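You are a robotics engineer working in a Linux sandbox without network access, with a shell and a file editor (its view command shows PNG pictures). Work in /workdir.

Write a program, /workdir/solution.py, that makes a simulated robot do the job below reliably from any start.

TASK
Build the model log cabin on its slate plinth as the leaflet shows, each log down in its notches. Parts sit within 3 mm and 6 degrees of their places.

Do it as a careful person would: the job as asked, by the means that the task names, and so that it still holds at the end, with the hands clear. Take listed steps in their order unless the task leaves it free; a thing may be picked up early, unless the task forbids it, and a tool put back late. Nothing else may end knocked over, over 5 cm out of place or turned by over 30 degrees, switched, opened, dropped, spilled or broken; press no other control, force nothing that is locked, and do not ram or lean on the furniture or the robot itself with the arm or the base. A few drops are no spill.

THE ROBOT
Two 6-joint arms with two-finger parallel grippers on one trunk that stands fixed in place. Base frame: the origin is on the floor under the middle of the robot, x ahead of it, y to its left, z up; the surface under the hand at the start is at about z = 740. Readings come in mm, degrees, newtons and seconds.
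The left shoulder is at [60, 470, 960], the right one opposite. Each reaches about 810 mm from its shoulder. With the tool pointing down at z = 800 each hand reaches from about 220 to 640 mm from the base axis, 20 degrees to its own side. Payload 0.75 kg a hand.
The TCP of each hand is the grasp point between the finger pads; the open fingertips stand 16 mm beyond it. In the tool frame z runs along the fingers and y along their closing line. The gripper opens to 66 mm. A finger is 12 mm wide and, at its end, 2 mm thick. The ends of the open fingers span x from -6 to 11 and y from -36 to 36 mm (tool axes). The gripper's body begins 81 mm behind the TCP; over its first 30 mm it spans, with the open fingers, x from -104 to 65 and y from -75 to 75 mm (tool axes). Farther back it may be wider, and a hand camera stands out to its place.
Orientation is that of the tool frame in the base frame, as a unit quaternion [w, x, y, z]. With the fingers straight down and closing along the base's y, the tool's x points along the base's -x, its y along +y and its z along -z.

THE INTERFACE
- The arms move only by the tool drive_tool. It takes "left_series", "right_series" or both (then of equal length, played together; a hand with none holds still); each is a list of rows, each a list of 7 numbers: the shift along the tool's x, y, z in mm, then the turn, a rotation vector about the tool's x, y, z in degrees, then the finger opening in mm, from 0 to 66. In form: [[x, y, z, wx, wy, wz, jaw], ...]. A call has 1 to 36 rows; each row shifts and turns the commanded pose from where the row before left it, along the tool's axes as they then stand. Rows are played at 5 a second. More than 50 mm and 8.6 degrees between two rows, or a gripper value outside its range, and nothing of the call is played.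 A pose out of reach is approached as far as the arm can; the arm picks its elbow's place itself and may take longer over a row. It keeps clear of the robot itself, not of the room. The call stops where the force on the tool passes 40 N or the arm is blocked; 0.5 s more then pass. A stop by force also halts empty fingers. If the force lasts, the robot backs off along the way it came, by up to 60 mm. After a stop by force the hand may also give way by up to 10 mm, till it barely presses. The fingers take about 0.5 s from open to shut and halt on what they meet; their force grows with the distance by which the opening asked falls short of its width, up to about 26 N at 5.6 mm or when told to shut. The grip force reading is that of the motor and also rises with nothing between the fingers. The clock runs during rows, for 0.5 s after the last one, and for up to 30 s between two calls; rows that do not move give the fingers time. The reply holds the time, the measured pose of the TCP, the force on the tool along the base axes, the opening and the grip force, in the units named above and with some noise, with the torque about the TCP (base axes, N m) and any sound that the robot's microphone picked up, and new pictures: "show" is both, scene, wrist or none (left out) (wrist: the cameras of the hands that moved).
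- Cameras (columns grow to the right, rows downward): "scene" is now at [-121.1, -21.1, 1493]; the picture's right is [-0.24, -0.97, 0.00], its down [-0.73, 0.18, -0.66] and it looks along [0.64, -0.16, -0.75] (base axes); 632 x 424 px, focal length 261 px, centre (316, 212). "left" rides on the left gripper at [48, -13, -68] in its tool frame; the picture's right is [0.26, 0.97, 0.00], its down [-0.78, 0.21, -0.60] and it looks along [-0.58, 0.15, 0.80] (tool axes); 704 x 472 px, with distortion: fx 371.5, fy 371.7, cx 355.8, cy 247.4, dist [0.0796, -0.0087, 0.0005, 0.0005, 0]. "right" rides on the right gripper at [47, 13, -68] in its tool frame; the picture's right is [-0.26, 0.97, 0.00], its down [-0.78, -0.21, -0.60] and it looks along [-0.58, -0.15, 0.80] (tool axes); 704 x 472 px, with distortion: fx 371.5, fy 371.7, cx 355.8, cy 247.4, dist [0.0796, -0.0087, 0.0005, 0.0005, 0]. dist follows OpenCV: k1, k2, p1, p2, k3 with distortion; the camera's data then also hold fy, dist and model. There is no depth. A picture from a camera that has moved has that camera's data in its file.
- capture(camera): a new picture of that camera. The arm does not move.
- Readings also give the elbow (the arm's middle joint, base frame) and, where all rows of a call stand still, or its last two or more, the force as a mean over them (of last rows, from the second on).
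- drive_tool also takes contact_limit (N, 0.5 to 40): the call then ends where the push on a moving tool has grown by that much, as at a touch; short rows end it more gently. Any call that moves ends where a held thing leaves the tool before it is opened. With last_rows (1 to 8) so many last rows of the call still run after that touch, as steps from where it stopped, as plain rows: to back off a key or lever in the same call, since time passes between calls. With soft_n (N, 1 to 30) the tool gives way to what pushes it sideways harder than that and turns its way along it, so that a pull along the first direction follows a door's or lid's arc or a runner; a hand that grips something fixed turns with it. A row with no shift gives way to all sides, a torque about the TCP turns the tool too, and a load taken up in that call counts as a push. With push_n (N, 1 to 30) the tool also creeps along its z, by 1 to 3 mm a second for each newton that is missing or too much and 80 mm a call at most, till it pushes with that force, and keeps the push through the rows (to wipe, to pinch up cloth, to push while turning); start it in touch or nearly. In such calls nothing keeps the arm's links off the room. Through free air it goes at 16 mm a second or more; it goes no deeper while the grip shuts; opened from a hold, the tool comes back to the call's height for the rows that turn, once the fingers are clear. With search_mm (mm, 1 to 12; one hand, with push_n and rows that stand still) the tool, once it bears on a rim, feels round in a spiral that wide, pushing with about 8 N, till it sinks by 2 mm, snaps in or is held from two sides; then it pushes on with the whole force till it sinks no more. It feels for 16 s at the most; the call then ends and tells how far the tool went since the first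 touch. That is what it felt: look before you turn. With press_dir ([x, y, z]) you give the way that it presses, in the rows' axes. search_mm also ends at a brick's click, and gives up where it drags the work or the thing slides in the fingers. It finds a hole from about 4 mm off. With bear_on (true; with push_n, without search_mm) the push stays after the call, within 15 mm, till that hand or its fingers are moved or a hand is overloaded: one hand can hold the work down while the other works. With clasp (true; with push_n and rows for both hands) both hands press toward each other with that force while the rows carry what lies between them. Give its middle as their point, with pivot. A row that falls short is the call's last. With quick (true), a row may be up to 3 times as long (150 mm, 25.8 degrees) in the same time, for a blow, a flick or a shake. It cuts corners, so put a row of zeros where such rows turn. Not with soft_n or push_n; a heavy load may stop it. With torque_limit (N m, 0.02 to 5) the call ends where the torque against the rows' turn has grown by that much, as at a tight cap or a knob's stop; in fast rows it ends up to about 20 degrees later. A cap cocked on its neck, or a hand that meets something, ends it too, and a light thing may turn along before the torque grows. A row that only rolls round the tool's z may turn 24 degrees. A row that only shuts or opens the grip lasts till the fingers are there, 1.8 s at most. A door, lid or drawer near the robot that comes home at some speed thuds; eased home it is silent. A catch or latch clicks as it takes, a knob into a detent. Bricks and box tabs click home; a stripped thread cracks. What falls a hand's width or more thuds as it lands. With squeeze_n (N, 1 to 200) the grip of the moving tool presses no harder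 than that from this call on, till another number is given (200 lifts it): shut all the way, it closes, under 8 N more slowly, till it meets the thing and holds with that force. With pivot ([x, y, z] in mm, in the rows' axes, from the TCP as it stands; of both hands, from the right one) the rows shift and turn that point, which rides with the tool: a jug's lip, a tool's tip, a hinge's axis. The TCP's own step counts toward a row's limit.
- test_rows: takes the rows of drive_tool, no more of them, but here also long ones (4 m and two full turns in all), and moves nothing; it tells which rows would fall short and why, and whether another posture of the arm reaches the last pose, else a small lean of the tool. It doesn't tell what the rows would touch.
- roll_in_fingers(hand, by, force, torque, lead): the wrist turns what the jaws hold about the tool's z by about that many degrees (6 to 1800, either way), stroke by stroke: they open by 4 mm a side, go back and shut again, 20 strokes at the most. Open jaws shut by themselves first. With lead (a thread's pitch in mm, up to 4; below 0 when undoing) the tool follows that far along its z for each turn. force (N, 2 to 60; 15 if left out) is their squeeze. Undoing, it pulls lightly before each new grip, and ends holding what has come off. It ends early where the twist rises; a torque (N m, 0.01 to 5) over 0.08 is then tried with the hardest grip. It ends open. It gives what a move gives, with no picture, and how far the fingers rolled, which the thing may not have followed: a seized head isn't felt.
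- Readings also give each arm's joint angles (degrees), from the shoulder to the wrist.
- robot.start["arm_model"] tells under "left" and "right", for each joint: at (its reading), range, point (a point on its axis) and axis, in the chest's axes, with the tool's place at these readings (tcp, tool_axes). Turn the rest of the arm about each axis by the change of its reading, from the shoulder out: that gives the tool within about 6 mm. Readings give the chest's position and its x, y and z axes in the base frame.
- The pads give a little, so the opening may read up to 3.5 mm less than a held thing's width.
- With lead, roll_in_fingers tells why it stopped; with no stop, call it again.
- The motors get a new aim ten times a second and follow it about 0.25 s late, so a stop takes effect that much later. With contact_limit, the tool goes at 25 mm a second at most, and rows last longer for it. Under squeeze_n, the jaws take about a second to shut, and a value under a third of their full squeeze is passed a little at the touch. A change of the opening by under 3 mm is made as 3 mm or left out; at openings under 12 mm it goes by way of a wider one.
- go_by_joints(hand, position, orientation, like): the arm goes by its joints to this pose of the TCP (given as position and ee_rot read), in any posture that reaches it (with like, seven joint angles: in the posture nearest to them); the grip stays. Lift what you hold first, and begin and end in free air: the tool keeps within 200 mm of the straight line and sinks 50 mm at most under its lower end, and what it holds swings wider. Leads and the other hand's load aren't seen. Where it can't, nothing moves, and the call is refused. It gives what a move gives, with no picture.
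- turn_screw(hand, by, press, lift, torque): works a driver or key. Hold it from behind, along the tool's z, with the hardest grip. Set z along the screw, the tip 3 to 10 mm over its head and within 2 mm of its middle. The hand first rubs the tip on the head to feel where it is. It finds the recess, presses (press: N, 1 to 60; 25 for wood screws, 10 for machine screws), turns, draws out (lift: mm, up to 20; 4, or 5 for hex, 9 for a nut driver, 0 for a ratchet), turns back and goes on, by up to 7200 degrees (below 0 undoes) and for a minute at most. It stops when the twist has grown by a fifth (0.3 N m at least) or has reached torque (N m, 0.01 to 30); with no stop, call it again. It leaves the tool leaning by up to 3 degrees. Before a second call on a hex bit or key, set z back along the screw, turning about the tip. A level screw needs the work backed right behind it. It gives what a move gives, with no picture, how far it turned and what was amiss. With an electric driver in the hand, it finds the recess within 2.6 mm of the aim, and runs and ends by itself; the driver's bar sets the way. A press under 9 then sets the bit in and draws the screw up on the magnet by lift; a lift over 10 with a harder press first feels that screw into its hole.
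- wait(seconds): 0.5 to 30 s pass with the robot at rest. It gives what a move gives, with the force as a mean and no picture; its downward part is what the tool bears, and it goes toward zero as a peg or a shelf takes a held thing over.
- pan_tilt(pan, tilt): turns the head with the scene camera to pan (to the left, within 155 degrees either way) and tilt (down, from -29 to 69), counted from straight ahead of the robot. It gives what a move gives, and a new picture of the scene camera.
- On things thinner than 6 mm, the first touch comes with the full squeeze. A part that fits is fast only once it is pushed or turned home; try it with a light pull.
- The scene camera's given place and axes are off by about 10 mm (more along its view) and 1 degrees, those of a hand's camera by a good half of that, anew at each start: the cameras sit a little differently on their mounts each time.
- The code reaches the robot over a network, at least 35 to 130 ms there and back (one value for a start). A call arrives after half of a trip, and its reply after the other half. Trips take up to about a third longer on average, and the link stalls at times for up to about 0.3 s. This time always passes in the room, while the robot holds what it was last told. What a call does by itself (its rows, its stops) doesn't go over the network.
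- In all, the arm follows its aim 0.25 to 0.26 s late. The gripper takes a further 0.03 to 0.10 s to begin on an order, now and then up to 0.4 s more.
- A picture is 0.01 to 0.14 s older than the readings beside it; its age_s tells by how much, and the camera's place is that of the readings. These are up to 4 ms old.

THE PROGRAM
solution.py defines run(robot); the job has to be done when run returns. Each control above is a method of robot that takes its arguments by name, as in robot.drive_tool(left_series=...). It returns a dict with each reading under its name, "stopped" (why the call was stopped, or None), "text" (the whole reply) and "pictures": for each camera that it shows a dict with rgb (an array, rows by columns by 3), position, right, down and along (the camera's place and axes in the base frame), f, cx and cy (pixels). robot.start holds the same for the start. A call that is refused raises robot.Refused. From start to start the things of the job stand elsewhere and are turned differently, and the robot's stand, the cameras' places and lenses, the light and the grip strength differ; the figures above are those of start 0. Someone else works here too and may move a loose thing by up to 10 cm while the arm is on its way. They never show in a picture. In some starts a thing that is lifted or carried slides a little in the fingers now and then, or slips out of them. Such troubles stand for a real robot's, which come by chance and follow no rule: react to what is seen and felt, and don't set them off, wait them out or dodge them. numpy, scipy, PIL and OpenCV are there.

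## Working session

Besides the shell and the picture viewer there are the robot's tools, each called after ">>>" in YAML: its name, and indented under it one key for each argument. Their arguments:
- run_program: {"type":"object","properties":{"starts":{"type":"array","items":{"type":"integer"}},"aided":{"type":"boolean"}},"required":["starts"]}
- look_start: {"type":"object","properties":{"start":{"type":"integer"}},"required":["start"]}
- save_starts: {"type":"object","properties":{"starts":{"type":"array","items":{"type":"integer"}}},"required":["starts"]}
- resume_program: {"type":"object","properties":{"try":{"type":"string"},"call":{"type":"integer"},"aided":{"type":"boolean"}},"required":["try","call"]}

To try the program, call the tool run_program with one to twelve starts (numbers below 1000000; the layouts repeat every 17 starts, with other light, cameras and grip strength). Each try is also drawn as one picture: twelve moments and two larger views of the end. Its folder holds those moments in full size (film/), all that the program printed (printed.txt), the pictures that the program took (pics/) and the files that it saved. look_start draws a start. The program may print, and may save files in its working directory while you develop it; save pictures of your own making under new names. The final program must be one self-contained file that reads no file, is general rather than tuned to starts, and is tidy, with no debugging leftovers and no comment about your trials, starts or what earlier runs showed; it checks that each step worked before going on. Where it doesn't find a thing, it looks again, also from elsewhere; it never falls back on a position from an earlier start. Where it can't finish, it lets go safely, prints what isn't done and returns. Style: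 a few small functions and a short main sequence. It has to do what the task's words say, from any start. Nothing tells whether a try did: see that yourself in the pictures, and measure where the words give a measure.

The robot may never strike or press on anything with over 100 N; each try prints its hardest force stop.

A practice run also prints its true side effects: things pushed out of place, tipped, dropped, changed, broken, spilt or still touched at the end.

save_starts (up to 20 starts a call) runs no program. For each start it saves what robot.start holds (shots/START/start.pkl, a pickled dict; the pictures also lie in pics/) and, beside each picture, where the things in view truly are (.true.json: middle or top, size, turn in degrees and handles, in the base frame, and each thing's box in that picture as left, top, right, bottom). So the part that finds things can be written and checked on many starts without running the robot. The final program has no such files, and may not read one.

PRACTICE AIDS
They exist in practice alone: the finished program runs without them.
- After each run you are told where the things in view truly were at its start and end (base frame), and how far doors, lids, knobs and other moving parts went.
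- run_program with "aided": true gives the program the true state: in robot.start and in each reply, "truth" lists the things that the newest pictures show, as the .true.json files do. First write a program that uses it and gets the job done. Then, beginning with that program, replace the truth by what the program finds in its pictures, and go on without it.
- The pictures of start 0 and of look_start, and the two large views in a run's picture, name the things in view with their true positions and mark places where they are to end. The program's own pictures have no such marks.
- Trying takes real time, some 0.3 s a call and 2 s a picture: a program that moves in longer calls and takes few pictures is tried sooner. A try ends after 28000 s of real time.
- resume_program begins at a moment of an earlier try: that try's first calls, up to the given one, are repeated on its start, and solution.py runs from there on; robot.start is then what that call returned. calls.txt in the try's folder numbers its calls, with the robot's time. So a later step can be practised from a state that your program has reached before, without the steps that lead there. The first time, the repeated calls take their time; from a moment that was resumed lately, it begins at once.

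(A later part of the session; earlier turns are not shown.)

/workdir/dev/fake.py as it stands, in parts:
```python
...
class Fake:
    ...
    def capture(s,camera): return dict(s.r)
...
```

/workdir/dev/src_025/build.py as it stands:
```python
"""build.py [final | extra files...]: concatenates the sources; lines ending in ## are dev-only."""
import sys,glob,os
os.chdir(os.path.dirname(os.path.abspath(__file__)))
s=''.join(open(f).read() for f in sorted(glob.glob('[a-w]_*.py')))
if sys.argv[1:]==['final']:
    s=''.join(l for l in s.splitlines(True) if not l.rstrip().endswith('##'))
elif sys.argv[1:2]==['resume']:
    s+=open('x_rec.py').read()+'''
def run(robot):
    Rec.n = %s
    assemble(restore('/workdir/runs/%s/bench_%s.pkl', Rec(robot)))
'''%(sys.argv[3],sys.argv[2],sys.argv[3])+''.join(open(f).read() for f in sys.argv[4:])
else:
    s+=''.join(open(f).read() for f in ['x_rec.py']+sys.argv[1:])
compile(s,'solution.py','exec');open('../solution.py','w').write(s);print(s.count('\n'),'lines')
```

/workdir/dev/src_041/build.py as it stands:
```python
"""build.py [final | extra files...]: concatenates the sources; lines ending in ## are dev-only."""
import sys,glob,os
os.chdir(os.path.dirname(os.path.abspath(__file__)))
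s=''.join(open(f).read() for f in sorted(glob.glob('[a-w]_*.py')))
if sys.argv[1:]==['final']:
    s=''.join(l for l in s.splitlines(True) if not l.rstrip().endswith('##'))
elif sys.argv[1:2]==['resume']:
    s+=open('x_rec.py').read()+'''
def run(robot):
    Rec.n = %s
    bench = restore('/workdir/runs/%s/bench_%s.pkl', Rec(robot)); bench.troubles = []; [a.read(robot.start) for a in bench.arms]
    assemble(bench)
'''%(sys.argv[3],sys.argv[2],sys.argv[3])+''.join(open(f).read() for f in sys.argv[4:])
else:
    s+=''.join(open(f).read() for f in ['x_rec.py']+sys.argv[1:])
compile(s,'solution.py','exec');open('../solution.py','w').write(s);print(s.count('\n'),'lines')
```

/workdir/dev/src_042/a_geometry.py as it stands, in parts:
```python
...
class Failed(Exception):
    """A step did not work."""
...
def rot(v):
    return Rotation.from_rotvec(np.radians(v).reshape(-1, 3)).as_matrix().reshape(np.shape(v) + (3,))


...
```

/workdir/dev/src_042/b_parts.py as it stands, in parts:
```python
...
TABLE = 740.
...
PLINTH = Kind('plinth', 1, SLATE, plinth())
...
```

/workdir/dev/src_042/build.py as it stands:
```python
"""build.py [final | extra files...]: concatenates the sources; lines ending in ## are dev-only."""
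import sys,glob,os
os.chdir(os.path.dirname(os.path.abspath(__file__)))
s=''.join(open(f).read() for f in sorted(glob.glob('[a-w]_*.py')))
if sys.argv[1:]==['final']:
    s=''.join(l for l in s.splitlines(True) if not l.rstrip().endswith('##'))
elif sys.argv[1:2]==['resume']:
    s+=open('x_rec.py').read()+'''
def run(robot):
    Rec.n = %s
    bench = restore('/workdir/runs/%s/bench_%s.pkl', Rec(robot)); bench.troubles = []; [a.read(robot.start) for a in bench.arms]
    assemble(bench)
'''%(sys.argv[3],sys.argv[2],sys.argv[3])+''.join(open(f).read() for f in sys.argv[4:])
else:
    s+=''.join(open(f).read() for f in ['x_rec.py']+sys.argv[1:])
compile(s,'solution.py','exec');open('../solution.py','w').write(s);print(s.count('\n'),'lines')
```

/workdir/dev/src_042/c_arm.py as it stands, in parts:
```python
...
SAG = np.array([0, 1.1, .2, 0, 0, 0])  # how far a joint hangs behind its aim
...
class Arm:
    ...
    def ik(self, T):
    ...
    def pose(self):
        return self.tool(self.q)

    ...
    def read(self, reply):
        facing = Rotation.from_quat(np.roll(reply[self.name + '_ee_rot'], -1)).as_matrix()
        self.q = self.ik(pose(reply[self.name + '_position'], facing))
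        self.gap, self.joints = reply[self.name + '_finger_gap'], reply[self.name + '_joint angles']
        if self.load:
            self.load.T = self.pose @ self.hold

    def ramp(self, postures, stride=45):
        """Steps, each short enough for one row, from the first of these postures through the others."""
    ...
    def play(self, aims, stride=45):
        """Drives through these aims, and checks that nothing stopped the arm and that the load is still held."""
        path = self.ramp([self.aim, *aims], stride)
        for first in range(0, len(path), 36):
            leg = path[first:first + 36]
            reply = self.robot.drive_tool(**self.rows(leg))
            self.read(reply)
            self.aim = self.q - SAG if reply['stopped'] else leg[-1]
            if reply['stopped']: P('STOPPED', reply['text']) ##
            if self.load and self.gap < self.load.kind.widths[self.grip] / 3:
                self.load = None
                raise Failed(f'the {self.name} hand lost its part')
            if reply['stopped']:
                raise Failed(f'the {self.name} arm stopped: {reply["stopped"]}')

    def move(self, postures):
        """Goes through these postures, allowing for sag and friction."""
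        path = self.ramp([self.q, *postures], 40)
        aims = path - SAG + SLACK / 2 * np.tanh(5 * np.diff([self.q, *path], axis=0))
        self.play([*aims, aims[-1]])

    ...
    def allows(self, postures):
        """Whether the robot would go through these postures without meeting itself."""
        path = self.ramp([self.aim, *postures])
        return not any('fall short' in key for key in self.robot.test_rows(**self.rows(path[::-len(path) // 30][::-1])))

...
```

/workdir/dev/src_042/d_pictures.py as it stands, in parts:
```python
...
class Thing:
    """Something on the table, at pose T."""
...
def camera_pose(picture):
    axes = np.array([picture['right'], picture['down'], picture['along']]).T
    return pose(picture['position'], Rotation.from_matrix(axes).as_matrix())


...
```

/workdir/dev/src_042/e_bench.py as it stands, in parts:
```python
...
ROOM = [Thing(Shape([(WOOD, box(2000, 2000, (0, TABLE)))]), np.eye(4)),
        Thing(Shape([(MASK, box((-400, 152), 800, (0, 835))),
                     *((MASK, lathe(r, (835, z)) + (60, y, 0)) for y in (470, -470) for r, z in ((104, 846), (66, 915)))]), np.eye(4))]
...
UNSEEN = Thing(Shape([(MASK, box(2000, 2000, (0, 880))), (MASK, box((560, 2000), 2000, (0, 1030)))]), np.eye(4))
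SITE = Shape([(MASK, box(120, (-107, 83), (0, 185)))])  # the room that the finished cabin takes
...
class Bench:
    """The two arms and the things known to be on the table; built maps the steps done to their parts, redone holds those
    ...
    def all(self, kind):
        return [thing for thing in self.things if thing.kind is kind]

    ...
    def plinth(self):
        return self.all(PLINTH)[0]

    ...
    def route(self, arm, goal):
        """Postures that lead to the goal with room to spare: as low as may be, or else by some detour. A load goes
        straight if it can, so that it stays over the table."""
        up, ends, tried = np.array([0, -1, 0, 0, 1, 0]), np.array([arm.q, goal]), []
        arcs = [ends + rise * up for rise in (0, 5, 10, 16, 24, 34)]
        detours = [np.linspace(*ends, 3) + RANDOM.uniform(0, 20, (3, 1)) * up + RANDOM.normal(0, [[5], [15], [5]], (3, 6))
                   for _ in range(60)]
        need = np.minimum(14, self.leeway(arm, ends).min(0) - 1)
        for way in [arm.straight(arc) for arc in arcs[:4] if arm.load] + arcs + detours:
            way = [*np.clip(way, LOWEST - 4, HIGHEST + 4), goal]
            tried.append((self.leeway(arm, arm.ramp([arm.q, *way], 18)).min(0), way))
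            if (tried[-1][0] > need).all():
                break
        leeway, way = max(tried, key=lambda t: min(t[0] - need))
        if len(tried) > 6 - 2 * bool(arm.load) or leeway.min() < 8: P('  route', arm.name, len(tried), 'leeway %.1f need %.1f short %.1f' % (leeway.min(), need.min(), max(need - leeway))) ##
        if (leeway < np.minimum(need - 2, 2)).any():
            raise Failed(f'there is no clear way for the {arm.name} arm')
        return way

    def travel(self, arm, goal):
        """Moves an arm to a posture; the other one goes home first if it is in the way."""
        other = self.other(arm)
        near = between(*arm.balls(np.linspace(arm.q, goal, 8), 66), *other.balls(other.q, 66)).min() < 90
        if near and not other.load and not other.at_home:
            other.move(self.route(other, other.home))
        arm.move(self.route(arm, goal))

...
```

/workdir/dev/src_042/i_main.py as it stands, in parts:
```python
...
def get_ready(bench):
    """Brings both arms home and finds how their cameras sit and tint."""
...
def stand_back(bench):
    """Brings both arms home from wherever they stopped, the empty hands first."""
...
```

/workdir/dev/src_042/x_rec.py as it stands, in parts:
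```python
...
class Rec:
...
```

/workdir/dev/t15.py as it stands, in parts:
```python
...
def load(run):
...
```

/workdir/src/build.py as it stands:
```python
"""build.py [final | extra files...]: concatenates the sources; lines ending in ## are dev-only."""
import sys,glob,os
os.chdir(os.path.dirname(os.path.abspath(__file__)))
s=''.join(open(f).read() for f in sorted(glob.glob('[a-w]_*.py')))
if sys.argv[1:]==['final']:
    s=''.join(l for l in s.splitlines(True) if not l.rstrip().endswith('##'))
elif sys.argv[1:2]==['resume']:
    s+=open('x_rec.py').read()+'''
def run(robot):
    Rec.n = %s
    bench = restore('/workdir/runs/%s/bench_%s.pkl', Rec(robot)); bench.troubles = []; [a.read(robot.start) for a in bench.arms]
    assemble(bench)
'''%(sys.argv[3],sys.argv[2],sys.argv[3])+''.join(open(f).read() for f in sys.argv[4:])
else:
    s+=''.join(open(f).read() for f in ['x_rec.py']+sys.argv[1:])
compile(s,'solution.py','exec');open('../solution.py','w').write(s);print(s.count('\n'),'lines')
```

View /workdir/runs/044_start212/film.png

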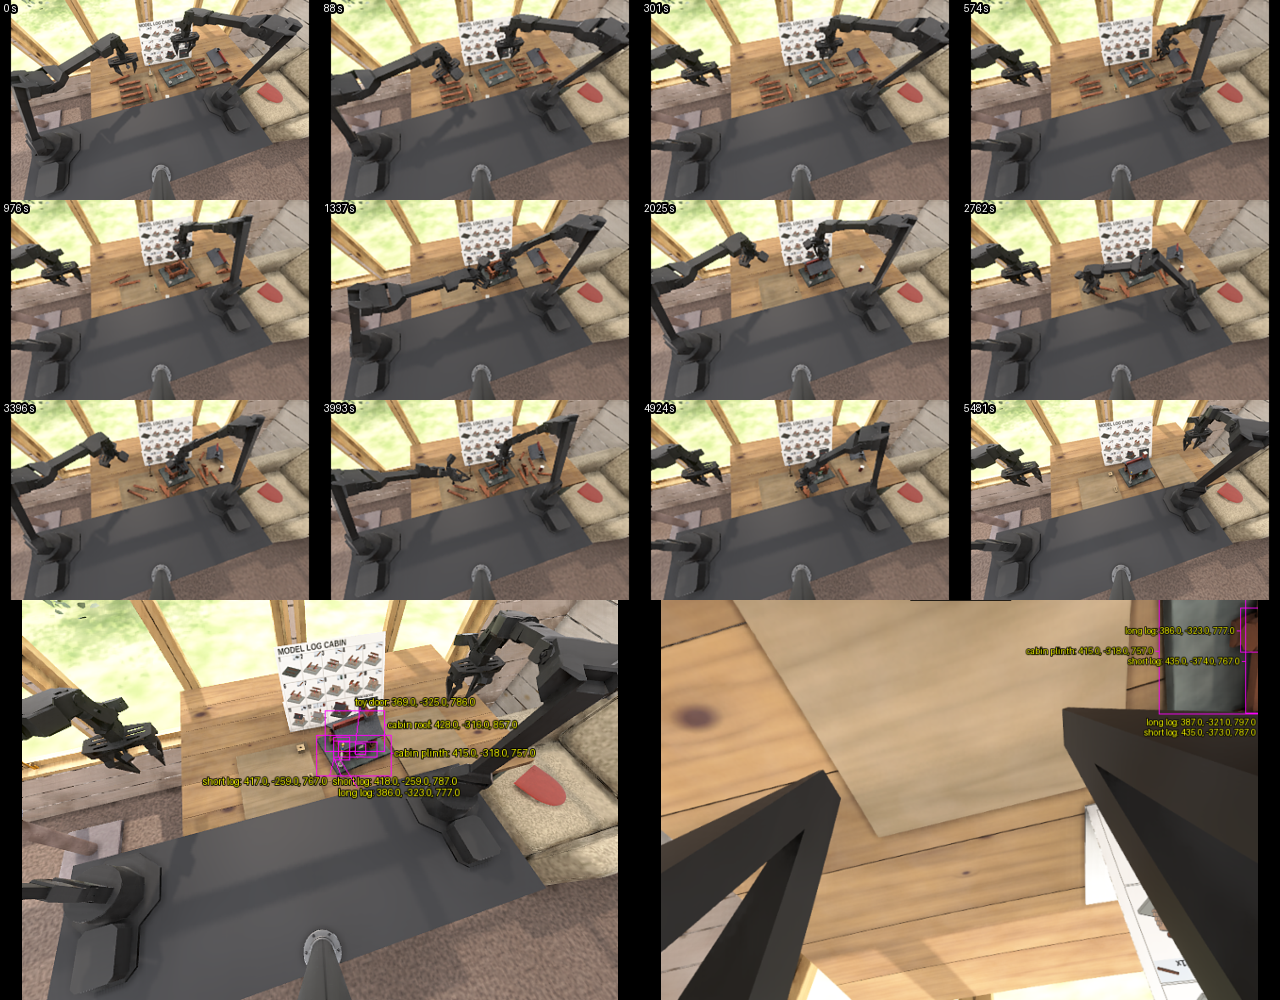

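```bash
cd /workdir; sed -n 26,86p runs/044_start209/calls.txt | tr '\n' ';'; echo; ls runs/044_start209/film; python - <<'E'
import glob,os,cv2,json,numpy as np
d='runs/044_start209'
P=sorted(glob.glob(d+'/pics/*.png'),key=lambda f:int(os.path.basename(f).split('_')[0]))
ims=[]
for f in P[:56]:
    j=json.load(open(f[:-3]+'json'));print(os.path.basename(f),j.get('position'),j.get('along'))
E
cat src/f_finding.py | tail -130
```

```text
26 64.3 s drive_tool;27 66.9 s drive_tool;28 67.0 s capture;29 70.3 s go_by_joints;30 77.5 s drive_tool;31 78.3 s go_by_joints;32 82.9 s drive_tool;33 83.0 s capture;34 85.2 s drive_tool;35 85.3 s capture;36 87.9 s drive_tool;37 88.0 s capture;38 92.8 s drive_tool;39 92.9 s capture;40 97.4 s drive_tool;41 97.5 s capture;42 98.3 s drive_tool;43 98.4 s capture;44 103.9 s drive_tool;45 103.9 s capture;46 106.4 s drive_tool;47 106.5 s capture;48 111.3 s drive_tool;49 111.4 s capture;50 116.1 s drive_tool;51 116.2 s capture;52 122.4 s drive_tool;53 123.2 s drive_tool;54 123.3 s capture;55 131.2 s drive_tool;56 134.3 s drive_tool;57 134.4 s capture;58 138.0 s drive_tool;59 139.1 s drive_tool;60 139.9 s drive_tool;61 140.8 s drive_tool;62 141.6 s drive_tool;63 142.4 s drive_tool;64 143.2 s drive_tool;65 144.0 s drive_tool;66 144.8 s drive_tool;67 145.5 s drive_tool;68 146.7 s drive_tool;69 147.7 s drive_tool;70 148.5 s go_by_joints;71 153.5 s drive_tool;72 154.5 s drive_tool;73 155.3 s go_by_joints;74 156.7 s drive_tool;75 158.5 s drive_tool;76 158.5 s capture;77 162.4 s drive_tool;78 162.5 s capture;79 166.3 s drive_tool;80 166.4 s capture;81 174.2 s drive_tool;82 174.3 s capture;83 177.5 s drive_tool;84 178.3 s go_by_joints;85 179.1 s go_by_joints;86 183.7 s drive_tool;
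00_0s.png
01_70s.png
02_122s.png
03_227s.png
04_380s.png
05_590s.png
06_881s.png
07_1086s.png
08_1342s.png
09_1737s.png
10_2135s.png
11_2540s.png
000_scene.png [-139.5, -43.1, 1482.6] [0.4776, -0.3049, -0.824]
000_left.png [232.6, 59.0, 1122.7] [0.5669, 0.166, -0.8069]
000_right.png [326.7, -298.9, 1088.3] [0.5636, -0.1595, -0.8105]
003_left.png [290.6, 308.7, 1053.7] [0.5911, 0.1433, -0.7937]
007_right.png [288.2, -307.1, 1052.4] [0.5865, -0.1476, -0.7964]
009_right.png [285.6, -236.2, 1106.5] [0.5765, 0.1494, -0.8033]
011_right.png [177.3, -336.0, 1102.7] [0.5824, 0.1607, -0.7969]
014_right.png [319.5, -487.2, 1101.0] [0.1557, 0.575, -0.8032]
016_right.png [543.6, -346.2, 1100.9] [-0.5783, 0.1572, -0.8006]
019_right.png [332.6, -119.0, 1098.8] [0.154, -0.5796, -0.8002]
023_left.png [98.2, -192.1, 1041.2] [0.6982, -0.0487, -0.7143]
027_left.png [211.6, -162.9, 1030.7] [0.3327, -0.2597, -0.9065]
031_left.png [445.7, -62.7, 1033.9] [-0.159, -0.3919, -0.9062]
035_left.png [368.9, -72.7, 1074.7] [-0.2752, -0.3701, -0.8873]
043_right.png [354.1, -650.4, 1014.5] [-0.4031, -0.3982, -0.824]
045_right.png [333.6, -665.6, 1026.8] [-0.3935, 0.1126, -0.9124]
048_right.png [352.4, -415.2, 1014.7] [-0.4239, -0.3993, -0.813]
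050_right.png [256.0, -386.8, 1033.8] [0.2958, 0.0535, -0.9538]
053_right.png [147.6, -417.4, 1042.1] [-0.4763, -0.0169, -0.8792]
056_right.png [143.9, -415.9, 1042.7] [-0.4752, -0.0187, -0.8797]
059_left.png [337.8, 61.3, 1022.2] [-0.4031, -0.4234, -0.8113]
061_left.png [314.9, 48.0, 1031.9] [-0.4102, 0.0869, -0.9079]
064_left.png [328.1, 180.4, 1018.1] [0.4355, -0.4105, -0.8011]
066_left.png [446.5, 102.4, 1010.9] [-0.4242, -0.3993, -0.8127]
070_right.png [143.8, -415.9, 1042.7] [-0.4753, -0.0186, -0.8796]
074_right.png [163.0, -392.1, 988.2] [-0.0397, -0.2162, -0.9756]
096_right.png [213.8, -273.0, 1106.9] [0.5506, -0.125, -0.8254]
098_right.png [356.0, -487.1, 1104.1] [0.1178, 0.6112, -0.7827]
101_right.png [576.3, -348.6, 1106.1] [-0.6063, 0.1606, -0.7789]
103_right.png [365.0, -127.4, 1106.5] [0.1463, -0.5586, -0.8164]
109_right.png [353.6, -650.7, 1014.3] [-0.4038, -0.3986, -0.8234]
111_right.png [334.4, -665.8, 1025.8] [-0.396, 0.116, -0.9108]
114_right.png [352.3, -414.1, 1014.8] [-0.4224, -0.4013, -0.8127]
116_right.png [255.7, -386.7, 1034.4] [0.2922, 0.0483, -0.9551]
119_right.png [326.6, -199.5, 1020.9] [-0.4695, -0.1119, -0.8758]
121_right.png [326.9, -186.3, 1025.9] [-0.1608, 0.4435, -0.8817]
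125_left.png [337.7, 62.3, 1021.3] [-0.404, -0.4226, -0.8113]
127_left.png [314.2, 48.3, 1032.0] [-0.4094, 0.086, -0.9083]
129_left.png [328.4, 181.5, 1019.3] [0.4354, -0.4103, -0.8013]
132_left.png [446.1, 102.6, 1011.8] [-0.4241, -0.398, -0.8134]
135_right.png [326.8, -54.6, 1017.9] [0.4018, -0.3996, -0.8241]
138_right.png [356.1, -104.4, 985.0] [0.0471, -0.7146, -0.6979]
140_right.png [485.0, -468.8, 1024.3] [-0.2954, -0.2776, -0.9142]
142_right.png [330.9, -525.8, 1014.8] [0.4265, -0.3777, -0.8219]
144_right.png [482.2, -650.7, 1016.0] [-0.4085, -0.3966, -0.8221]
147_right.png [421.7, -782.0, 997.4] [0.3825, 0.4719, -0.7943]
149_right.png [426.9, -550.6, 1009.8] [0.4213, -0.3962, -0.8158]
151_right.png [418.5, -544.5, 1002.1] [0.3775, 0.4572, -0.8053]
154_right.png [425.5, -75.5, 1003.7] [0.3789, -0.4312, -0.8188]
156_right.png [463.9, -120.0, 1002.5] [0.0815, 0.5722, -0.8161]
160_left.png [415.8, 159.9, 1014.1] [0.4187, -0.4273, -0.8013]
165_right.png [290.5, -515.0, 899.5] [-0.1236, -0.5549, -0.8228]
189_left.png [359.4, -14.8, 942.7] [0.1568, -0.9531, -0.2589]
190_right.png [330.5, -247.0, 888.2] [0.5646, -0.0857, -0.8209]
208_left.png [359.4, -14.9, 942.7] [0.1568, -0.9531, -0.2588]
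209_right.png [331.9, -245.3, 848.4] [0.576, -0.0889, -0.8126]


def stands(thing):
    """The holder that an upright door or flagpole stands in."""
    return [Thing(STANDS[thing.kind], thing.T)] if thing.kind in STANDS and thing.T[2, 2] > .9 else []


def spot_things(views, things, kinds, propped=False):
    """The things of these kinds that the views show besides the known ones."""
    canvases, found = [Canvas(view, things + ROOM[1:]) for view in views], []
    for paint, family in itertools.groupby(kinds, lambda kind: kind.paint):
        family, duds = list(family), []
        while missing(things + found, family) > 0 and len(duds) < 14:
            patches = [(canvas, rays, meet(canvas.eye, rays.mean(0), TABLE + 25))
                       for canvas in canvases for rays in canvas.blobs(paint)]
            patches = [p for p in patches if sum(norm(p[2] - dud) < 40 for dud in duds) < 2]
            if not patches:
                break
            canvas, rays, place = max(patches, key=lambda p: len(p[1]) * RANDOM.uniform(.6, 1))
            witnesses = sorted(canvases, key=lambda c: -c.prospect(place) - 9 * (c is canvas))[:16 if paint == PAPER else 7]
            new = explain(canvas.eye, rays[int(len(rays) * RANDOM.uniform(.3, .7))], witnesses, family, things + found, propped)
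            new += [stand for thing in new for stand in stands(thing)]
            for thing, canvas in itertools.product(new, canvases):
                canvas.add(thing)
            found += new
            duds += [] if new else [place]
    return found


def explain(eye, ray, witnesses, kinds, things, propped):
    """A list with the thing that lies on this ray, or with none if colours and outline bear none out."""
    def gain(thing, paint=slice(None)):
        return sum(c.gain(thing)[paint].sum() for c in witnesses)
    guesses = [Thing(kind, guess(eye, ray, witnesses, kind, rest, propped and bool(kind.grips)))
               for kind in kinds for rest in kind.rests[:1 if kind in LOGS else None]]
    guesses += [Thing(g.kind, pose(g.middle, rot(180 * Z)) @ pose(-g.middle) @ g.T) for g in guesses if g.kind in (PLINTH, ROOF)]
    guesses += [Thing(GABLE, pose((*g.middle[:2], FLOORS[1]), rot(np.degrees(np.arctan2(g.T[1, 0], g.T[0, 0])) * Z)))
                for g in guesses if g.kind is SHORT]
    bar = .6 * max(1, *map(gain, guesses))
    shares = {g: refit(g, [c.view for c in witnesses], things + stands(g), 3 + g.kind.size / 25)
              for g in guesses if gain(g) > bar and gain(g, g.kind.paint) > 0}
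    P('  explain', *['| %s %d/%d %.2f %s %s' % (g.kind.name, gain(g), gain(g, g.kind.paint), shares[g], g.T[:3, 3].round(), g.T[2, :3]) for g in shares]) ##
    sound = [g for g in shares if shares[g] > SEEN - .1 and gain(g, g.kind.paint) > 0
             and (not g.kind.grips or overlap(g, things + ROOM) < 5)]
    return sorted(sound, key=lambda g: -gain(g) * shares[g] ** 2 * (4 + settle(g)))[:1]


def calibrate(bench, views, passes):
    """Fits all things that aren't built in to these views; before the building has begun, also the arms' errors."""
    fixed = bench.cabin + bench.arms if bench.built else []
    things = {t: doubt(5 * (LEVEL if settle(t, 2.5 if t.kind.grips else np.inf) else FREE))
              for t in bench.things if t.kind.count and t not in fixed}
    arms = {arm: doubt(ARM_DOUBT) for arm in bench.arms if arm not in fixed}
    return fit(views, bench.things, things | arms | {view: doubt(STEADY + [.4]) for view in views}, passes, things)


def views_around(bench, place, arms):
    return [view for bearing in (180, 270, 0, 90) for view in bench.look(place + 50 * side(bearing, 90), 380, side(bearing), arms)]


def take_bearings(bench):
    """Finds the plinth, and from the views of it how each arm errs."""
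    for y in (-200, 200, -500, 500, -350, 0, 350):
        for first in spot_things(bench.look((430, y, TABLE), 400, side(180, 10)), [], [PLINTH]):
            views = [view for arm in bench.arms for view in views_around(bench, first.middle, [arm])]
            seen = {view: plinth.T for view in views for plinth in spot_things([view], [], [PLINTH])}
            poses = np.array([first.T, *seen.values()])
            plinth = Thing(PLINTH, min(poses, key=lambda T: apart(PLINTH, T, poses).sum()))
            settle(plinth, np.inf)
            views = [view for view in seen if apart(PLINTH, seen[view], plinth.T) < 75]
            P('bearings', [(v.arm.name, round(apart(PLINTH, seen[v], plinth.T))) for v in seen]) ##
            if len(views) > 3 and {view.arm for view in views} == set(bench.arms):
                for view in views:
                    view.error[:6] = offset(plinth.T @ inv(seen[view]) @ view.T, view.T)
                bench.things = [plinth]
                calibrate(bench, views, [(3,), (4, 2), (2, 1)])
                return views
    raise Failed('the plinth is not to be seen')


def check_plinth(bench):
    """Looks whether the plinth is still in its place, and finds it again if not; returns the views."""
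    plinth, before = bench.plinth, bench.plinth.T
    views = views_around(bench, plinth.middle, bench.arms)
    share = refit(plinth, views, bench.things, ways=LEVEL)
    P('plinth %.2f' % share, offset(plinth.T, before)) ##
    if share < SEEN:
        plinth.T = next((found.T for found in spot_things(views, [], [PLINTH])), before)
    for part in bench.built.values():
        part.T = plinth.T @ inv(before) @ part.T
    return views


def sweep(bench, number):
    """Views of the table on both sides of the plinth; each further sweep is wider and from other sides."""
    ys = np.clip(bench.plinth.T[1, 3] + np.linspace(-1, 1, 8 + number) * (420 + 80 * number), -800, 800)
    rows = [(260, 0, ys), (390, 90 + 180 * number, ys[::-1]), (520 + 30 * number, 180, ys)]
    bench.room = [*ROOM, UNSEEN, Thing(SITE, bench.plinth.T)]
    try:
        return [view for x, bearing, row in rows for k, y in enumerate(row)
                for view in bench.look((x, y, TABLE), 300, side(bearing + 40 * (-1) ** (k + number), 20 + 5 * number))]
    finally:
        bench.room = ROOM


def take_stock(bench, views, propped, lenience):
    """Adds the things that the views show, and keeps those whose outlines bear them out; tells whether the kit adds up."""
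    bench.things += spot_things(views, bench.things, KINDS, propped)
    for part in bench.loose:
        if part.kind in LOGS and not bench.on_site(part):
            try_lengths(part, nearest(views, part, 16), bench.things, LOGS, np.linspace(-35, 35, 9))
    shares = calibrate(bench, views, [(5, 3), (2, 1.2)])
    P('survey', ' | '.join('%s %.2f' % (t.kind.name, shares[t]) for t in shares if t not in bench.cabin and t.kind.count)) ##
    usual = np.median([shares[t] for t in bench.loose] or 0)
    sure = [t for t in shares if t not in bench.cabin and missing(bench.things, [t.kind]) >= 0
            and shares[t] > max(SEEN, usual * {LONG: .88, SHORT: .88, GABLE: .8}.get(t.kind, 0)) - lenience]
    bench.things = bench.cabin + sure + [stand for thing in sure for stand in stands(thing)]
    return not missing(bench.things, KINDS)


def survey(bench, views):
    """Finds all loose things anew, looking again until the kit adds up."""
    bench.go_home()
    views, number = views + sweep(bench, 0), 0
    bench.things = bench.cabin + list(filter(bench.on_site, bench.loose))
    while not any(take_stock(bench, views, propped, .04 * number) for propped in (False, False, True)) and number < 3:
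        number += 1
        views += sweep(bench, number)
    for part in bench.loose:
        try_sides(part, nearest(views, part, 6), bench.things)
```

```bash
cd /workdir; python - <<'E'
import cv2,numpy as np
d='runs/044_start209/'
F=['pics/050_right.png','pics/053_right.png','pics/056_right.png','pics/070_right.png','pics/074_right.png','film/02_122s.png']
I=[cv2.resize(cv2.imread(d+f),(600,400)) for f in F]
for i,f in zip(I,F): cv2.putText(i,f,(4,20),0,.7,(0,0,255),2)
cv2.imwrite('/tmp/s.png',np.vstack([np.hstack(I[:3]),np.hstack(I[3:])]))
E
cat runs/044_start209/pics/074_right.json; cat src/x_survey.py
```

```text
{"position": [163.0, -392.1, 988.2], "right": [-0.1206, 0.9702, -0.2101], "down": [0.9919, 0.1094, -0.0647], "along": [-0.0397, -0.2162, -0.9756], "f": 371.5, "cx": 355.8, "cy": 247.4, "fy": 371.7, "dist": [0.0796, -0.0087, 0.0005, 0.0005, 0], "model": "radial", "age_s": 0.039}def _run(robot):
    bench = Bench(Rec(robot))
    get_ready(bench)
    survey(bench, take_bearings(bench))
    checkpoint(bench)
    P('END', [k.name for k in KINDS if missing(bench.things, [k])], Rec.n, 'cpu %.0f' % time.process_time())
```

View /tmp/s.png

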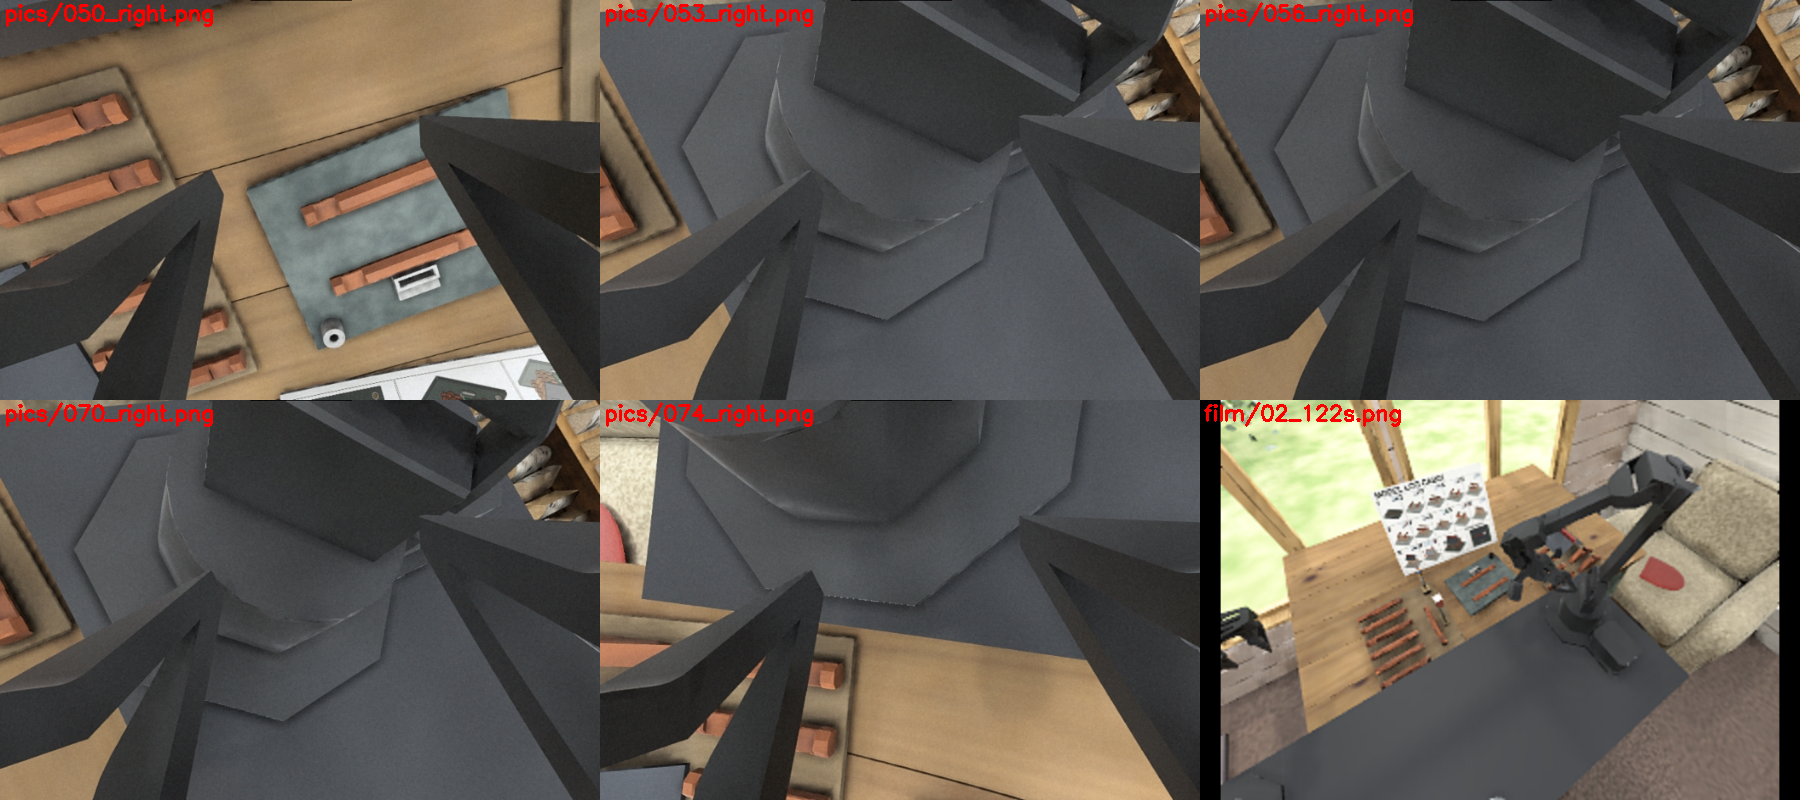

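```bash
cd /workdir/src; python build.py x_survey.py; grep -n 'RANDOM =' *.py
```

```text
1738 lines
d_pictures.py:8:RANDOM = np.random.default_rng(0)
```

>>> run_program:
  starts: [209]
  aided: true

```text
start 209: the program ran to its end; ended at 167 s after 74 calls; force stops 0; side effects: none; picture: runs/045_start209/film.png
truly, at the start (base frame, mm): cabin plinth middle [395.0, -306.0, 757.0], turned 96.0 degrees; short log middle [225.0, -564.0, 759.0], turned -88.0 degrees; long log middle [223.0, 66.0, 759.0], turned -89.0 degrees; short log middle [277.0, -562.0, 759.0], turned -88.0 degrees; long log middle [275.0, 67.0, 759.0], turned -89.0 degrees; short log middle [329.0, -560.0, 759.0], turned -88.0 degrees; long log middle [327.0, 68.0, 759.0], turned -89.0 degrees; short log middle [381.0, -558.0, 759.0], turned -88.0 degrees; long log middle [379.0, 69.0, 759.0], turned -89.0 degrees; short log middle [433.0, -556.0, 759.0], turned -88.0 degrees; long log middle [431.0, 70.0, 759.0], turned -89.0 degrees; short log middle [485.0, -554.0, 759.0], turned -88.0 degrees; long log middle [483.0, 71.0, 759.0], turned -89.0 degrees; gable middle [231.0, -718.0, 772.0], turned -88.0 degrees; gable middle [283.0, -716.0, 772.0], turned -88.0 degrees; long log middle [320.0, -72.0, 759.0], turned 1.0 degrees
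truly, at the end (base frame, mm): cabin plinth middle [395.0, -306.0, 757.0], turned 96.0 degrees; short log middle [225.0, -564.0, 759.0], turned -88.0 degrees; long log middle [223.0, 66.0, 759.0], turned -89.0 degrees; short log middle [277.0, -562.0, 759.0], turned -88.0 degrees; long log middle [275.0, 67.0, 759.0], turned -89.0 degrees; short log middle [329.0, -560.0, 759.0], turned -88.0 degrees; long log middle [327.0, 68.0, 759.0], turned -89.0 degrees; short log middle [381.0, -558.0, 759.0], turned -88.0 degrees; long log middle [379.0, 69.0, 759.0], turned -89.0 degrees; short log middle [433.0, -556.0, 759.0], turned -88.0 degrees; long log middle [431.0, 70.0, 759.0], turned -89.0 degrees; short log middle [485.0, -554.0, 759.0], turned -88.0 degrees; long log middle [483.0, 71.0, 759.0], turned -89.0 degrees; gable middle [231.0, -718.0, 772.0], turned -88.0 degrees; gable middle [283.0, -716.0, 772.0], turned -88.0 degrees; long log middle [320.0, -72.0, 759.0], turned 1.0 degrees
```

```bash
cd /workdir; cat > solution.py <<'E'
def run(robot):
    print([k for k in robot.start if not k.startswith(('left_', 'right_'))], robot.start['stopped'])
    print('\n'.join(l for l in robot.start['text'].splitlines() if not l.startswith(('left', 'chest', 'head'))))
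    robot.capture(camera='scene'); robot.capture(camera='right')
E
```

```text
(no output)
```

>>> resume_program:
  try: "044_start209"
  call: 40
  aided: true

```text
start 209: the program ran to its end; ended at 98 s after 2 calls; force stops 0; side effects: none; picture: runs/046_start209/film.png
truly, at the start (base frame, mm): cabin plinth middle [395.0, -306.0, 757.0], turned 96.0 degrees; short log middle [225.0, -564.0, 759.0], turned -88.0 degrees; long log middle [223.0, 66.0, 759.0], turned -89.0 degrees; short log middle [277.0, -562.0, 759.0], turned -88.0 degrees; long log middle [275.0, 67.0, 759.0], turned -89.0 degrees; short log middle [329.0, -560.0, 759.0], turned -88.0 degrees; long log middle [327.0, 68.0, 759.0], turned -89.0 degrees; short log middle [381.0, -558.0, 759.0], turned -88.0 degrees; long log middle [379.0, 69.0, 759.0], turned -89.0 degrees; short log middle [433.0, -556.0, 759.0], turned -88.0 degrees; long log middle [431.0, 70.0, 759.0], turned -89.0 degrees; short log middle [485.0, -554.0, 759.0], turned -88.0 degrees; long log middle [483.0, 71.0, 759.0], turned -89.0 degrees; gable middle [231.0, -718.0, 772.0], turned -88.0 degrees; gable middle [283.0, -716.0, 772.0], turned -88.0 degrees; long log middle [320.0, -72.0, 759.0], turned 1.0 degrees
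truly, at the end (base frame, mm): cabin plinth middle [395.0, -306.0, 757.0], turned 96.0 degrees; short log middle [225.0, -564.0, 759.0], turned -88.0 degrees; long log middle [223.0, 66.0, 759.0], turned -89.0 degrees; short log middle [277.0, -562.0, 759.0], turned -88.0 degrees; long log middle [275.0, 67.0, 759.0], turned -89.0 degrees; long log middle [327.0, 68.0, 759.0], turned -89.0 degrees; short log middle [381.0, -558.0, 759.0], turned -88.0 degrees; long log middle [379.0, 69.0, 759.0], turned -89.0 degrees; long log middle [431.0, 70.0, 759.0], turned -89.0 degrees; long log middle [483.0, 71.0, 759.0], turned -89.0 degrees; gable middle [231.0, -718.0, 772.0], turned -88.0 degrees; gable middle [283.0, -716.0, 772.0], turned -88.0 degrees; long log middle [320.0, -72.0, 759.0], turned 1.0 degrees; toy door middle [326.0, -108.0, 778.0], turned 1.0 degrees; cabin roof middle [415.0, -704.0, 781.0], turned 2.0 degrees; toy chimney middle [388.0, -119.0, 773.0], turned -85.0 degrees
['stopped', 'text', 'time', 'right hand out of reach, approached as far as the arm can', "right joints allow a turn about the tool's z of", 'chest position', 'chest axes', 'head pan, tilt', 'truth', 'pictures', 'arm_model'] None
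time: 97.4
right_position: [106.7, -419.2, 967.3]
right_ee_rot: [-0.464, -0.61, 0.642, 0.016]
right_wrist_force: [3.5, 3.3, -0.7]
right_ft_torque: [0.08, -0.15, -0.07]
right_finger_gap: 66.0
right_grip_force: 0.0
right_joint angles: [43.3, -11.8, 0.0, 139.9, 1.4, 107.3, -44.1]
right_elbow: [58.0, -472.1, 1266.1]
right hand out of reach, approached as far as the arm can: row 19 (row 19: the arm would meet the robot's body; short by 4.0 mm and 3.0 degrees)
right joints allow a turn about the tool's z of: [90.0, 0.0]
```

>>> resume_program:
  try: "044_start209"
  call: 58
  aided: true

```text
start 209: the program ran to its end; ended at 138 s after 2 calls; force stops 1, the hardest at 42 N; side effects: lc base is still touched; picture: runs/047_start209/film.png
truly, at the start (base frame, mm): cabin plinth middle [395.0, -306.0, 757.0], turned 96.0 degrees; short log middle [225.0, -564.0, 759.0], turned -88.0 degrees; long log middle [223.0, 66.0, 759.0], turned -89.0 degrees; short log middle [277.0, -562.0, 759.0], turned -88.0 degrees; long log middle [275.0, 67.0, 759.0], turned -89.0 degrees; short log middle [329.0, -560.0, 759.0], turned -88.0 degrees; long log middle [327.0, 68.0, 759.0], turned -89.0 degrees; short log middle [381.0, -558.0, 759.0], turned -88.0 degrees; long log middle [379.0, 69.0, 759.0], turned -89.0 degrees; short log middle [433.0, -556.0, 759.0], turned -88.0 degrees; long log middle [431.0, 70.0, 759.0], turned -89.0 degrees; short log middle [485.0, -554.0, 759.0], turned -88.0 degrees; long log middle [483.0, 71.0, 759.0], turned -89.0 degrees; gable middle [231.0, -718.0, 772.0], turned -88.0 degrees; gable middle [283.0, -716.0, 772.0], turned -88.0 degrees; long log middle [320.0, -72.0, 759.0], turned 1.0 degrees
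truly, at the end (base frame, mm): cabin plinth middle [395.0, -306.0, 757.0], turned 96.0 degrees; short log middle [225.0, -564.0, 759.0], turned -88.0 degrees; long log middle [223.0, 66.0, 759.0], turned -89.0 degrees; short log middle [277.0, -562.0, 759.0], turned -88.0 degrees; long log middle [275.0, 67.0, 759.0], turned -89.0 degrees; short log middle [329.0, -560.0, 759.0], turned -88.0 degrees; long log middle [327.0, 68.0, 759.0], turned -89.0 degrees; short log middle [381.0, -558.0, 759.0], turned -88.0 degrees; long log middle [379.0, 69.0, 759.0], turned -89.0 degrees; short log middle [479.0, -568.0, 759.0], turned -103.0 degrees; long log middle [431.0, 70.0, 759.0], turned -89.0 degrees; short log middle [502.0, -556.0, 759.0], turned -103.0 degrees; long log middle [483.0, 71.0, 759.0], turned -89.0 degrees; gable middle [231.0, -718.0, 772.0], turned -88.0 degrees; gable middle [283.0, -716.0, 772.0], turned -88.0 degrees; long log middle [320.0, -72.0, 759.0], turned 1.0 degrees
['stopped', 'text', 'time', "right joints allow a turn about the tool's z of", 'chest position', 'chest axes', 'head pan, tilt', 'stops so far', 'stopped in row 15 (right hand)', 'truth', 'pictures', 'arm_model'] stopped in row 15 (right hand): the force on the tool passed its limit at 42 N (the readings are from after the stop); the commanded pose is now the measured one
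time: 138.0
right_position: [356.7, -483.5, 770.2]
right_ee_rot: [0.376, 0.781, -0.477, 0.143]
right_wrist_force: [-0.5, 1.2, 6.6]
right_ft_torque: [0.54, -0.39, 0.25]
right_finger_gap: 64.4
right_grip_force: 0.0
right_joint angles: [22.0, 34.1, 0.0, 119.8, -43.5, 64.3, -62.0]
right_elbow: [262.0, -388.1, 1175.1]
right joints allow a turn about the tool's z of: [230.0, -110.0]
stops so far: 1, the hardest at 42 N
stopped in row 15 (right hand): the force on the tool passed its limit at 42 N (the readings are from after the stop); the commanded pose is now the measured one
```

```bash
cd /workdir; cp dev/final_043.py solution.py
cat > dev/t101.py <<'E'
import glob,pickle,numpy as np
for d in sorted(glob.glob('/workdir/runs/042*')):
    f=open(d+'/rec.pkl','rb');i=0;nt=0;nf=0
    try:
        while True:
            n,k,r=pickle.load(f)
            for key in r:
                if 'reach' in key and n!='test_rows': print(d[-3:],i,n,[len(v) for v in k.values() if isinstance(v,list)],key,r[key])
            if n=='test_rows':
                nt+=1
                if any('fall short' in key for key in r): nf+=1;last=r['text']
                ok=r
            i+=1
    except EOFError: print(d[-3:],'calls',i,'tests',nt,'short',nf)
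print(last);print(ok['text'],list(ok))
E
python dev/t101.py; grep -n 'allows\|leeway\|\.route(' src/[a-i]_*.py
```

```text
186 calls 1695 tests 20 short 0
188 calls 1617 tests 19 short 0
189 calls 1564 tests 19 short 0
190 calls 1470 tests 23 short 4
191 calls 1670 tests 20 short 0
192 calls 1618 tests 29 short 8
193 calls 1794 tests 20 short 0
194 calls 2213 tests 24 short 0
195 calls 1539 tests 25 short 6
right hand would fall short: row 14 (row 14: the arm would meet the robot's body; short by 21.0 mm and 0.0 degrees; no clear posture reaches the last pose from here; it does with the tool turned by [11.0, 11.0, -1.0] degrees about the base axes)
every row is in reach ['stopped', 'text', 'every row is in reach', 'truth', 'pictures']
src/c_arm.py:165:    def allows(self, postures):
src/e_bench.py:68:    def leeway(self, arm, q):
src/e_bench.py:81:        need = np.minimum(14, self.leeway(arm, ends).min(0) - 1)
src/e_bench.py:84:            tried.append((self.leeway(arm, arm.ramp([arm.q, *way], 18)).min(0), way))
src/e_bench.py:87:        leeway, way = max(tried, key=lambda t: min(t[0] - need))
src/e_bench.py:88:        if len(tried) > 6 - 2 * bool(arm.load) or leeway.min() < 8: P('  route', arm.name, len(tried), 'leeway %.1f need %.1f short %.1f' % (leeway.min(), need.min(), max(need - leeway))) ##
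src/e_bench.py:89:        if (leeway < np.minimum(need - 2, 2)).any():
src/e_bench.py:98:            other.move(self.route(other, other.home))
src/e_bench.py:99:        arm.move(self.route(arm, goal))
src/g_planning.py:79:        if arm.allows([arm.solve(pose(-2 * X) @ back(part.T @ tool, d)) for d in (60, 30, -3)]):
src/i_main.py:85:        if not arm.at_home and bench.leeway(arm, arm.q).min() < 14:
src/i_main.py:87:            leeway = bench.leeway(arm, arm.solve(pose(ways[:, None] * np.arange(5, 50, 10)[:, None]) @ arm.pose))
src/i_main.py:89:                withdraw(arm, ways[np.minimum(leeway, 14).sum((1, 2)).argmax()], 45)
```

```bash
cd /workdir/src; python - <<'E'
def sub(f,a,b):
    s=open(f).read();assert s.count(a)==1,(f,a);open(f,'w').write(s.replace(a,b))
sub('c_arm.py','''and checks that nothing stopped the arm and that the load is still held."""''','''and checks that no row was stopped or fell short and that the load is still held."""''')
sub('c_arm.py','''            self.aim = self.q - SAG if reply['stopped'] else leg[-1]
            if reply['stopped']: P(''','''            stop = reply['stopped'] or next((key for key in reply if 'out of reach' in key), None)
            self.aim = self.q - SAG if stop else leg[-1]
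            if stop: P(''')
sub('c_arm.py','''            if reply['stopped']:
                raise Failed(f'the {self.name} arm stopped: {reply["stopped"]}')''','''            if stop:
                raise Failed(stop)''')
sub('e_bench.py','''            if (tried[-1][0] > need).all():
                break
        leeway, way = max(tried, key=lambda t: min(t[0] - need))
        if len(tried) > 6 - 2 * bool(arm.load) or leeway.min() < 8: P(''','''            if (tried[-1][0] > need).all() and arm.allows(way):
                return way
            if (tried[-1][0] > need).all(): P('  NOT ALLOWED', len(tried), Rec.last['text'][:150]) ##
        leeway, way = max(tried, key=lambda t: min(0, *(t[0] - need)))
        P(''')
E
cat > x_test209.py <<'E'
def _run(robot):
    import json
    bench = Bench(Rec(robot)); get_ready(bench); arm = bench.arms[0]
    a, b = [arm.ik(camera_pose(json.load(open('/workdir/runs/044_start209/pics/%s_right.json' % n))) @ inv(arm.mount)) for n in ('050', '119')]
    bench.things = [Thing(PLINTH, pose((383, -307, TABLE), rot(96 * Z)))]
    bench.room = [*ROOM, UNSEEN, Thing(SITE, bench.plinth.T)]
    bench.travel(arm, a); P('a', a, 'b', b)
    up = np.array([0, -1, 0, 0, 1, 0])
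    for r in (0, 5, 10, 16, 24, 34):
        t = time.time(); way = [a + r * up, b + r * up, b]
        P('rise', r, arm.allows(way), '%.2f s' % (time.time() - t), bench.leeway(arm, arm.ramp([a, *way], 18)).min(0), Rec.last['text'][:120])
    bench.travel(arm, b); P('at b', arm.q - b, arm.aim - arm.q)
    stuck = arm.ik(pose([106.7, -419.2, 967.3], Rotation.from_quat([-.61, .642, .016, -.464]).as_matrix()))
    for k in (1.2, 1.4):
        bench.travel(arm, a)
        try: arm.move([a + k * (stuck - a) * [1, 1, 1, 1, 1 / k, 1], b + 24 * up]); P('no stop')
        except Failed as e: P('FAILED', e, arm.q)
        stand_back(bench); P('home', arm.at_home, arm.aim - arm.q)
    P('END')
E
python build.py x_test209.py; sed -n '/def route/,/def travel/p' e_bench.py; sed -n '/def play/,/def move/p' c_arm.py
```

```text
1753 lines
    def route(self, arm, goal):
        """Postures that lead to the goal with room to spare: as low as may be, or else by some detour. A load goes
        straight if it can, so that it stays over the table."""
        up, ends, tried = np.array([0, -1, 0, 0, 1, 0]), np.array([arm.q, goal]), []
        arcs = [ends + rise * up for rise in (0, 5, 10, 16, 24, 34)]
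        detours = [np.linspace(*ends, 3) + RANDOM.uniform(0, 20, (3, 1)) * up + RANDOM.normal(0, [[5], [15], [5]], (3, 6))
                   for _ in range(60)]
        need = np.minimum(14, self.leeway(arm, ends).min(0) - 1)
        for way in [arm.straight(arc) for arc in arcs[:4] if arm.load] + arcs + detours:
            way = [*np.clip(way, LOWEST - 4, HIGHEST + 4), goal]
            tried.append((self.leeway(arm, arm.ramp([arm.q, *way], 18)).min(0), way))
            if (tried[-1][0] > need).all() and arm.allows(way):
                return way
            if (tried[-1][0] > need).all(): P('  NOT ALLOWED', len(tried), Rec.last['text'][:150]) ##
        leeway, way = max(tried, key=lambda t: min(0, *(t[0] - need)))
        P('  route', arm.name, len(tried), 'leeway %.1f need %.1f short %.1f' % (leeway.min(), need.min(), max(need - leeway))) ##
        if (leeway < np.minimum(need - 2, 2)).any():
            raise Failed(f'there is no clear way for the {arm.name} arm')
        return way

    def travel(self, arm, goal):
    def play(self, aims, stride=45):
        """Drives through these aims, and checks that no row was stopped or fell short and that the load is still held."""
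        path = self.ramp([self.aim, *aims], stride)
        for first in range(0, len(path), 36):
            leg = path[first:first + 36]
            reply = self.robot.drive_tool(**self.rows(leg))
            self.read(reply)
            stop = reply['stopped'] or next((key for key in reply if 'out of reach' in key), None)
            self.aim = self.q - SAG if stop else leg[-1]
            if stop: P('STOPPED', reply['text']) ##
            if self.load and self.gap < self.load.kind.widths[self.grip] / 3:
                self.load = None
                raise Failed(f'the {self.name} hand lost its part')
            if stop:
                raise Failed(stop)

    def move(self, postures):
```

>>> run_program:
  starts: [209]
  aided: true

```text
start 209: the program ran to its end; ended at 59 s after 49 calls; force stops 0; side effects: none; picture: runs/048_start209/film.png
truly, at the start (base frame, mm): cabin plinth middle [395.0, -306.0, 757.0], turned 96.0 degrees; short log middle [225.0, -564.0, 759.0], turned -88.0 degrees; long log middle [223.0, 66.0, 759.0], turned -89.0 degrees; short log middle [277.0, -562.0, 759.0], turned -88.0 degrees; long log middle [275.0, 67.0, 759.0], turned -89.0 degrees; short log middle [329.0, -560.0, 759.0], turned -88.0 degrees; long log middle [327.0, 68.0, 759.0], turned -89.0 degrees; short log middle [381.0, -558.0, 759.0], turned -88.0 degrees; long log middle [379.0, 69.0, 759.0], turned -89.0 degrees; short log middle [433.0, -556.0, 759.0], turned -88.0 degrees; long log middle [431.0, 70.0, 759.0], turned -89.0 degrees; short log middle [485.0, -554.0, 759.0], turned -88.0 degrees; long log middle [483.0, 71.0, 759.0], turned -89.0 degrees; gable middle [231.0, -718.0, 772.0], turned -88.0 degrees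; gable middle [283.0, -716.0, 772.0], turned -88.0 degrees; long log middle [320.0, -72.0, 759.0], turned 1.0 degrees
truly, at the end (base frame, mm): cabin plinth middle [395.0, -306.0, 757.0], turned 96.0 degrees; short log middle [225.0, -564.0, 759.0], turned -88.0 degrees; long log middle [223.0, 66.0, 759.0], turned -89.0 degrees; short log middle [277.0, -562.0, 759.0], turned -88.0 degrees; long log middle [275.0, 67.0, 759.0], turned -89.0 degrees; short log middle [329.0, -560.0, 759.0], turned -88.0 degrees; long log middle [327.0, 68.0, 759.0], turned -89.0 degrees; short log middle [381.0, -558.0, 759.0], turned -88.0 degrees; long log middle [379.0, 69.0, 759.0], turned -89.0 degrees; short log middle [433.0, -556.0, 759.0], turned -88.0 degrees; long log middle [431.0, 70.0, 759.0], turned -89.0 degrees; short log middle [485.0, -554.0, 759.0], turned -88.0 degrees; long log middle [483.0, 71.0, 759.0], turned -89.0 degrees; gable middle [231.0, -718.0, 772.0], turned -88.0 degrees; gable middle [283.0, -716.0, 772.0], turned -88.0 degrees; long log middle [320.0, -72.0, 759.0], turned 1.0 degrees
```

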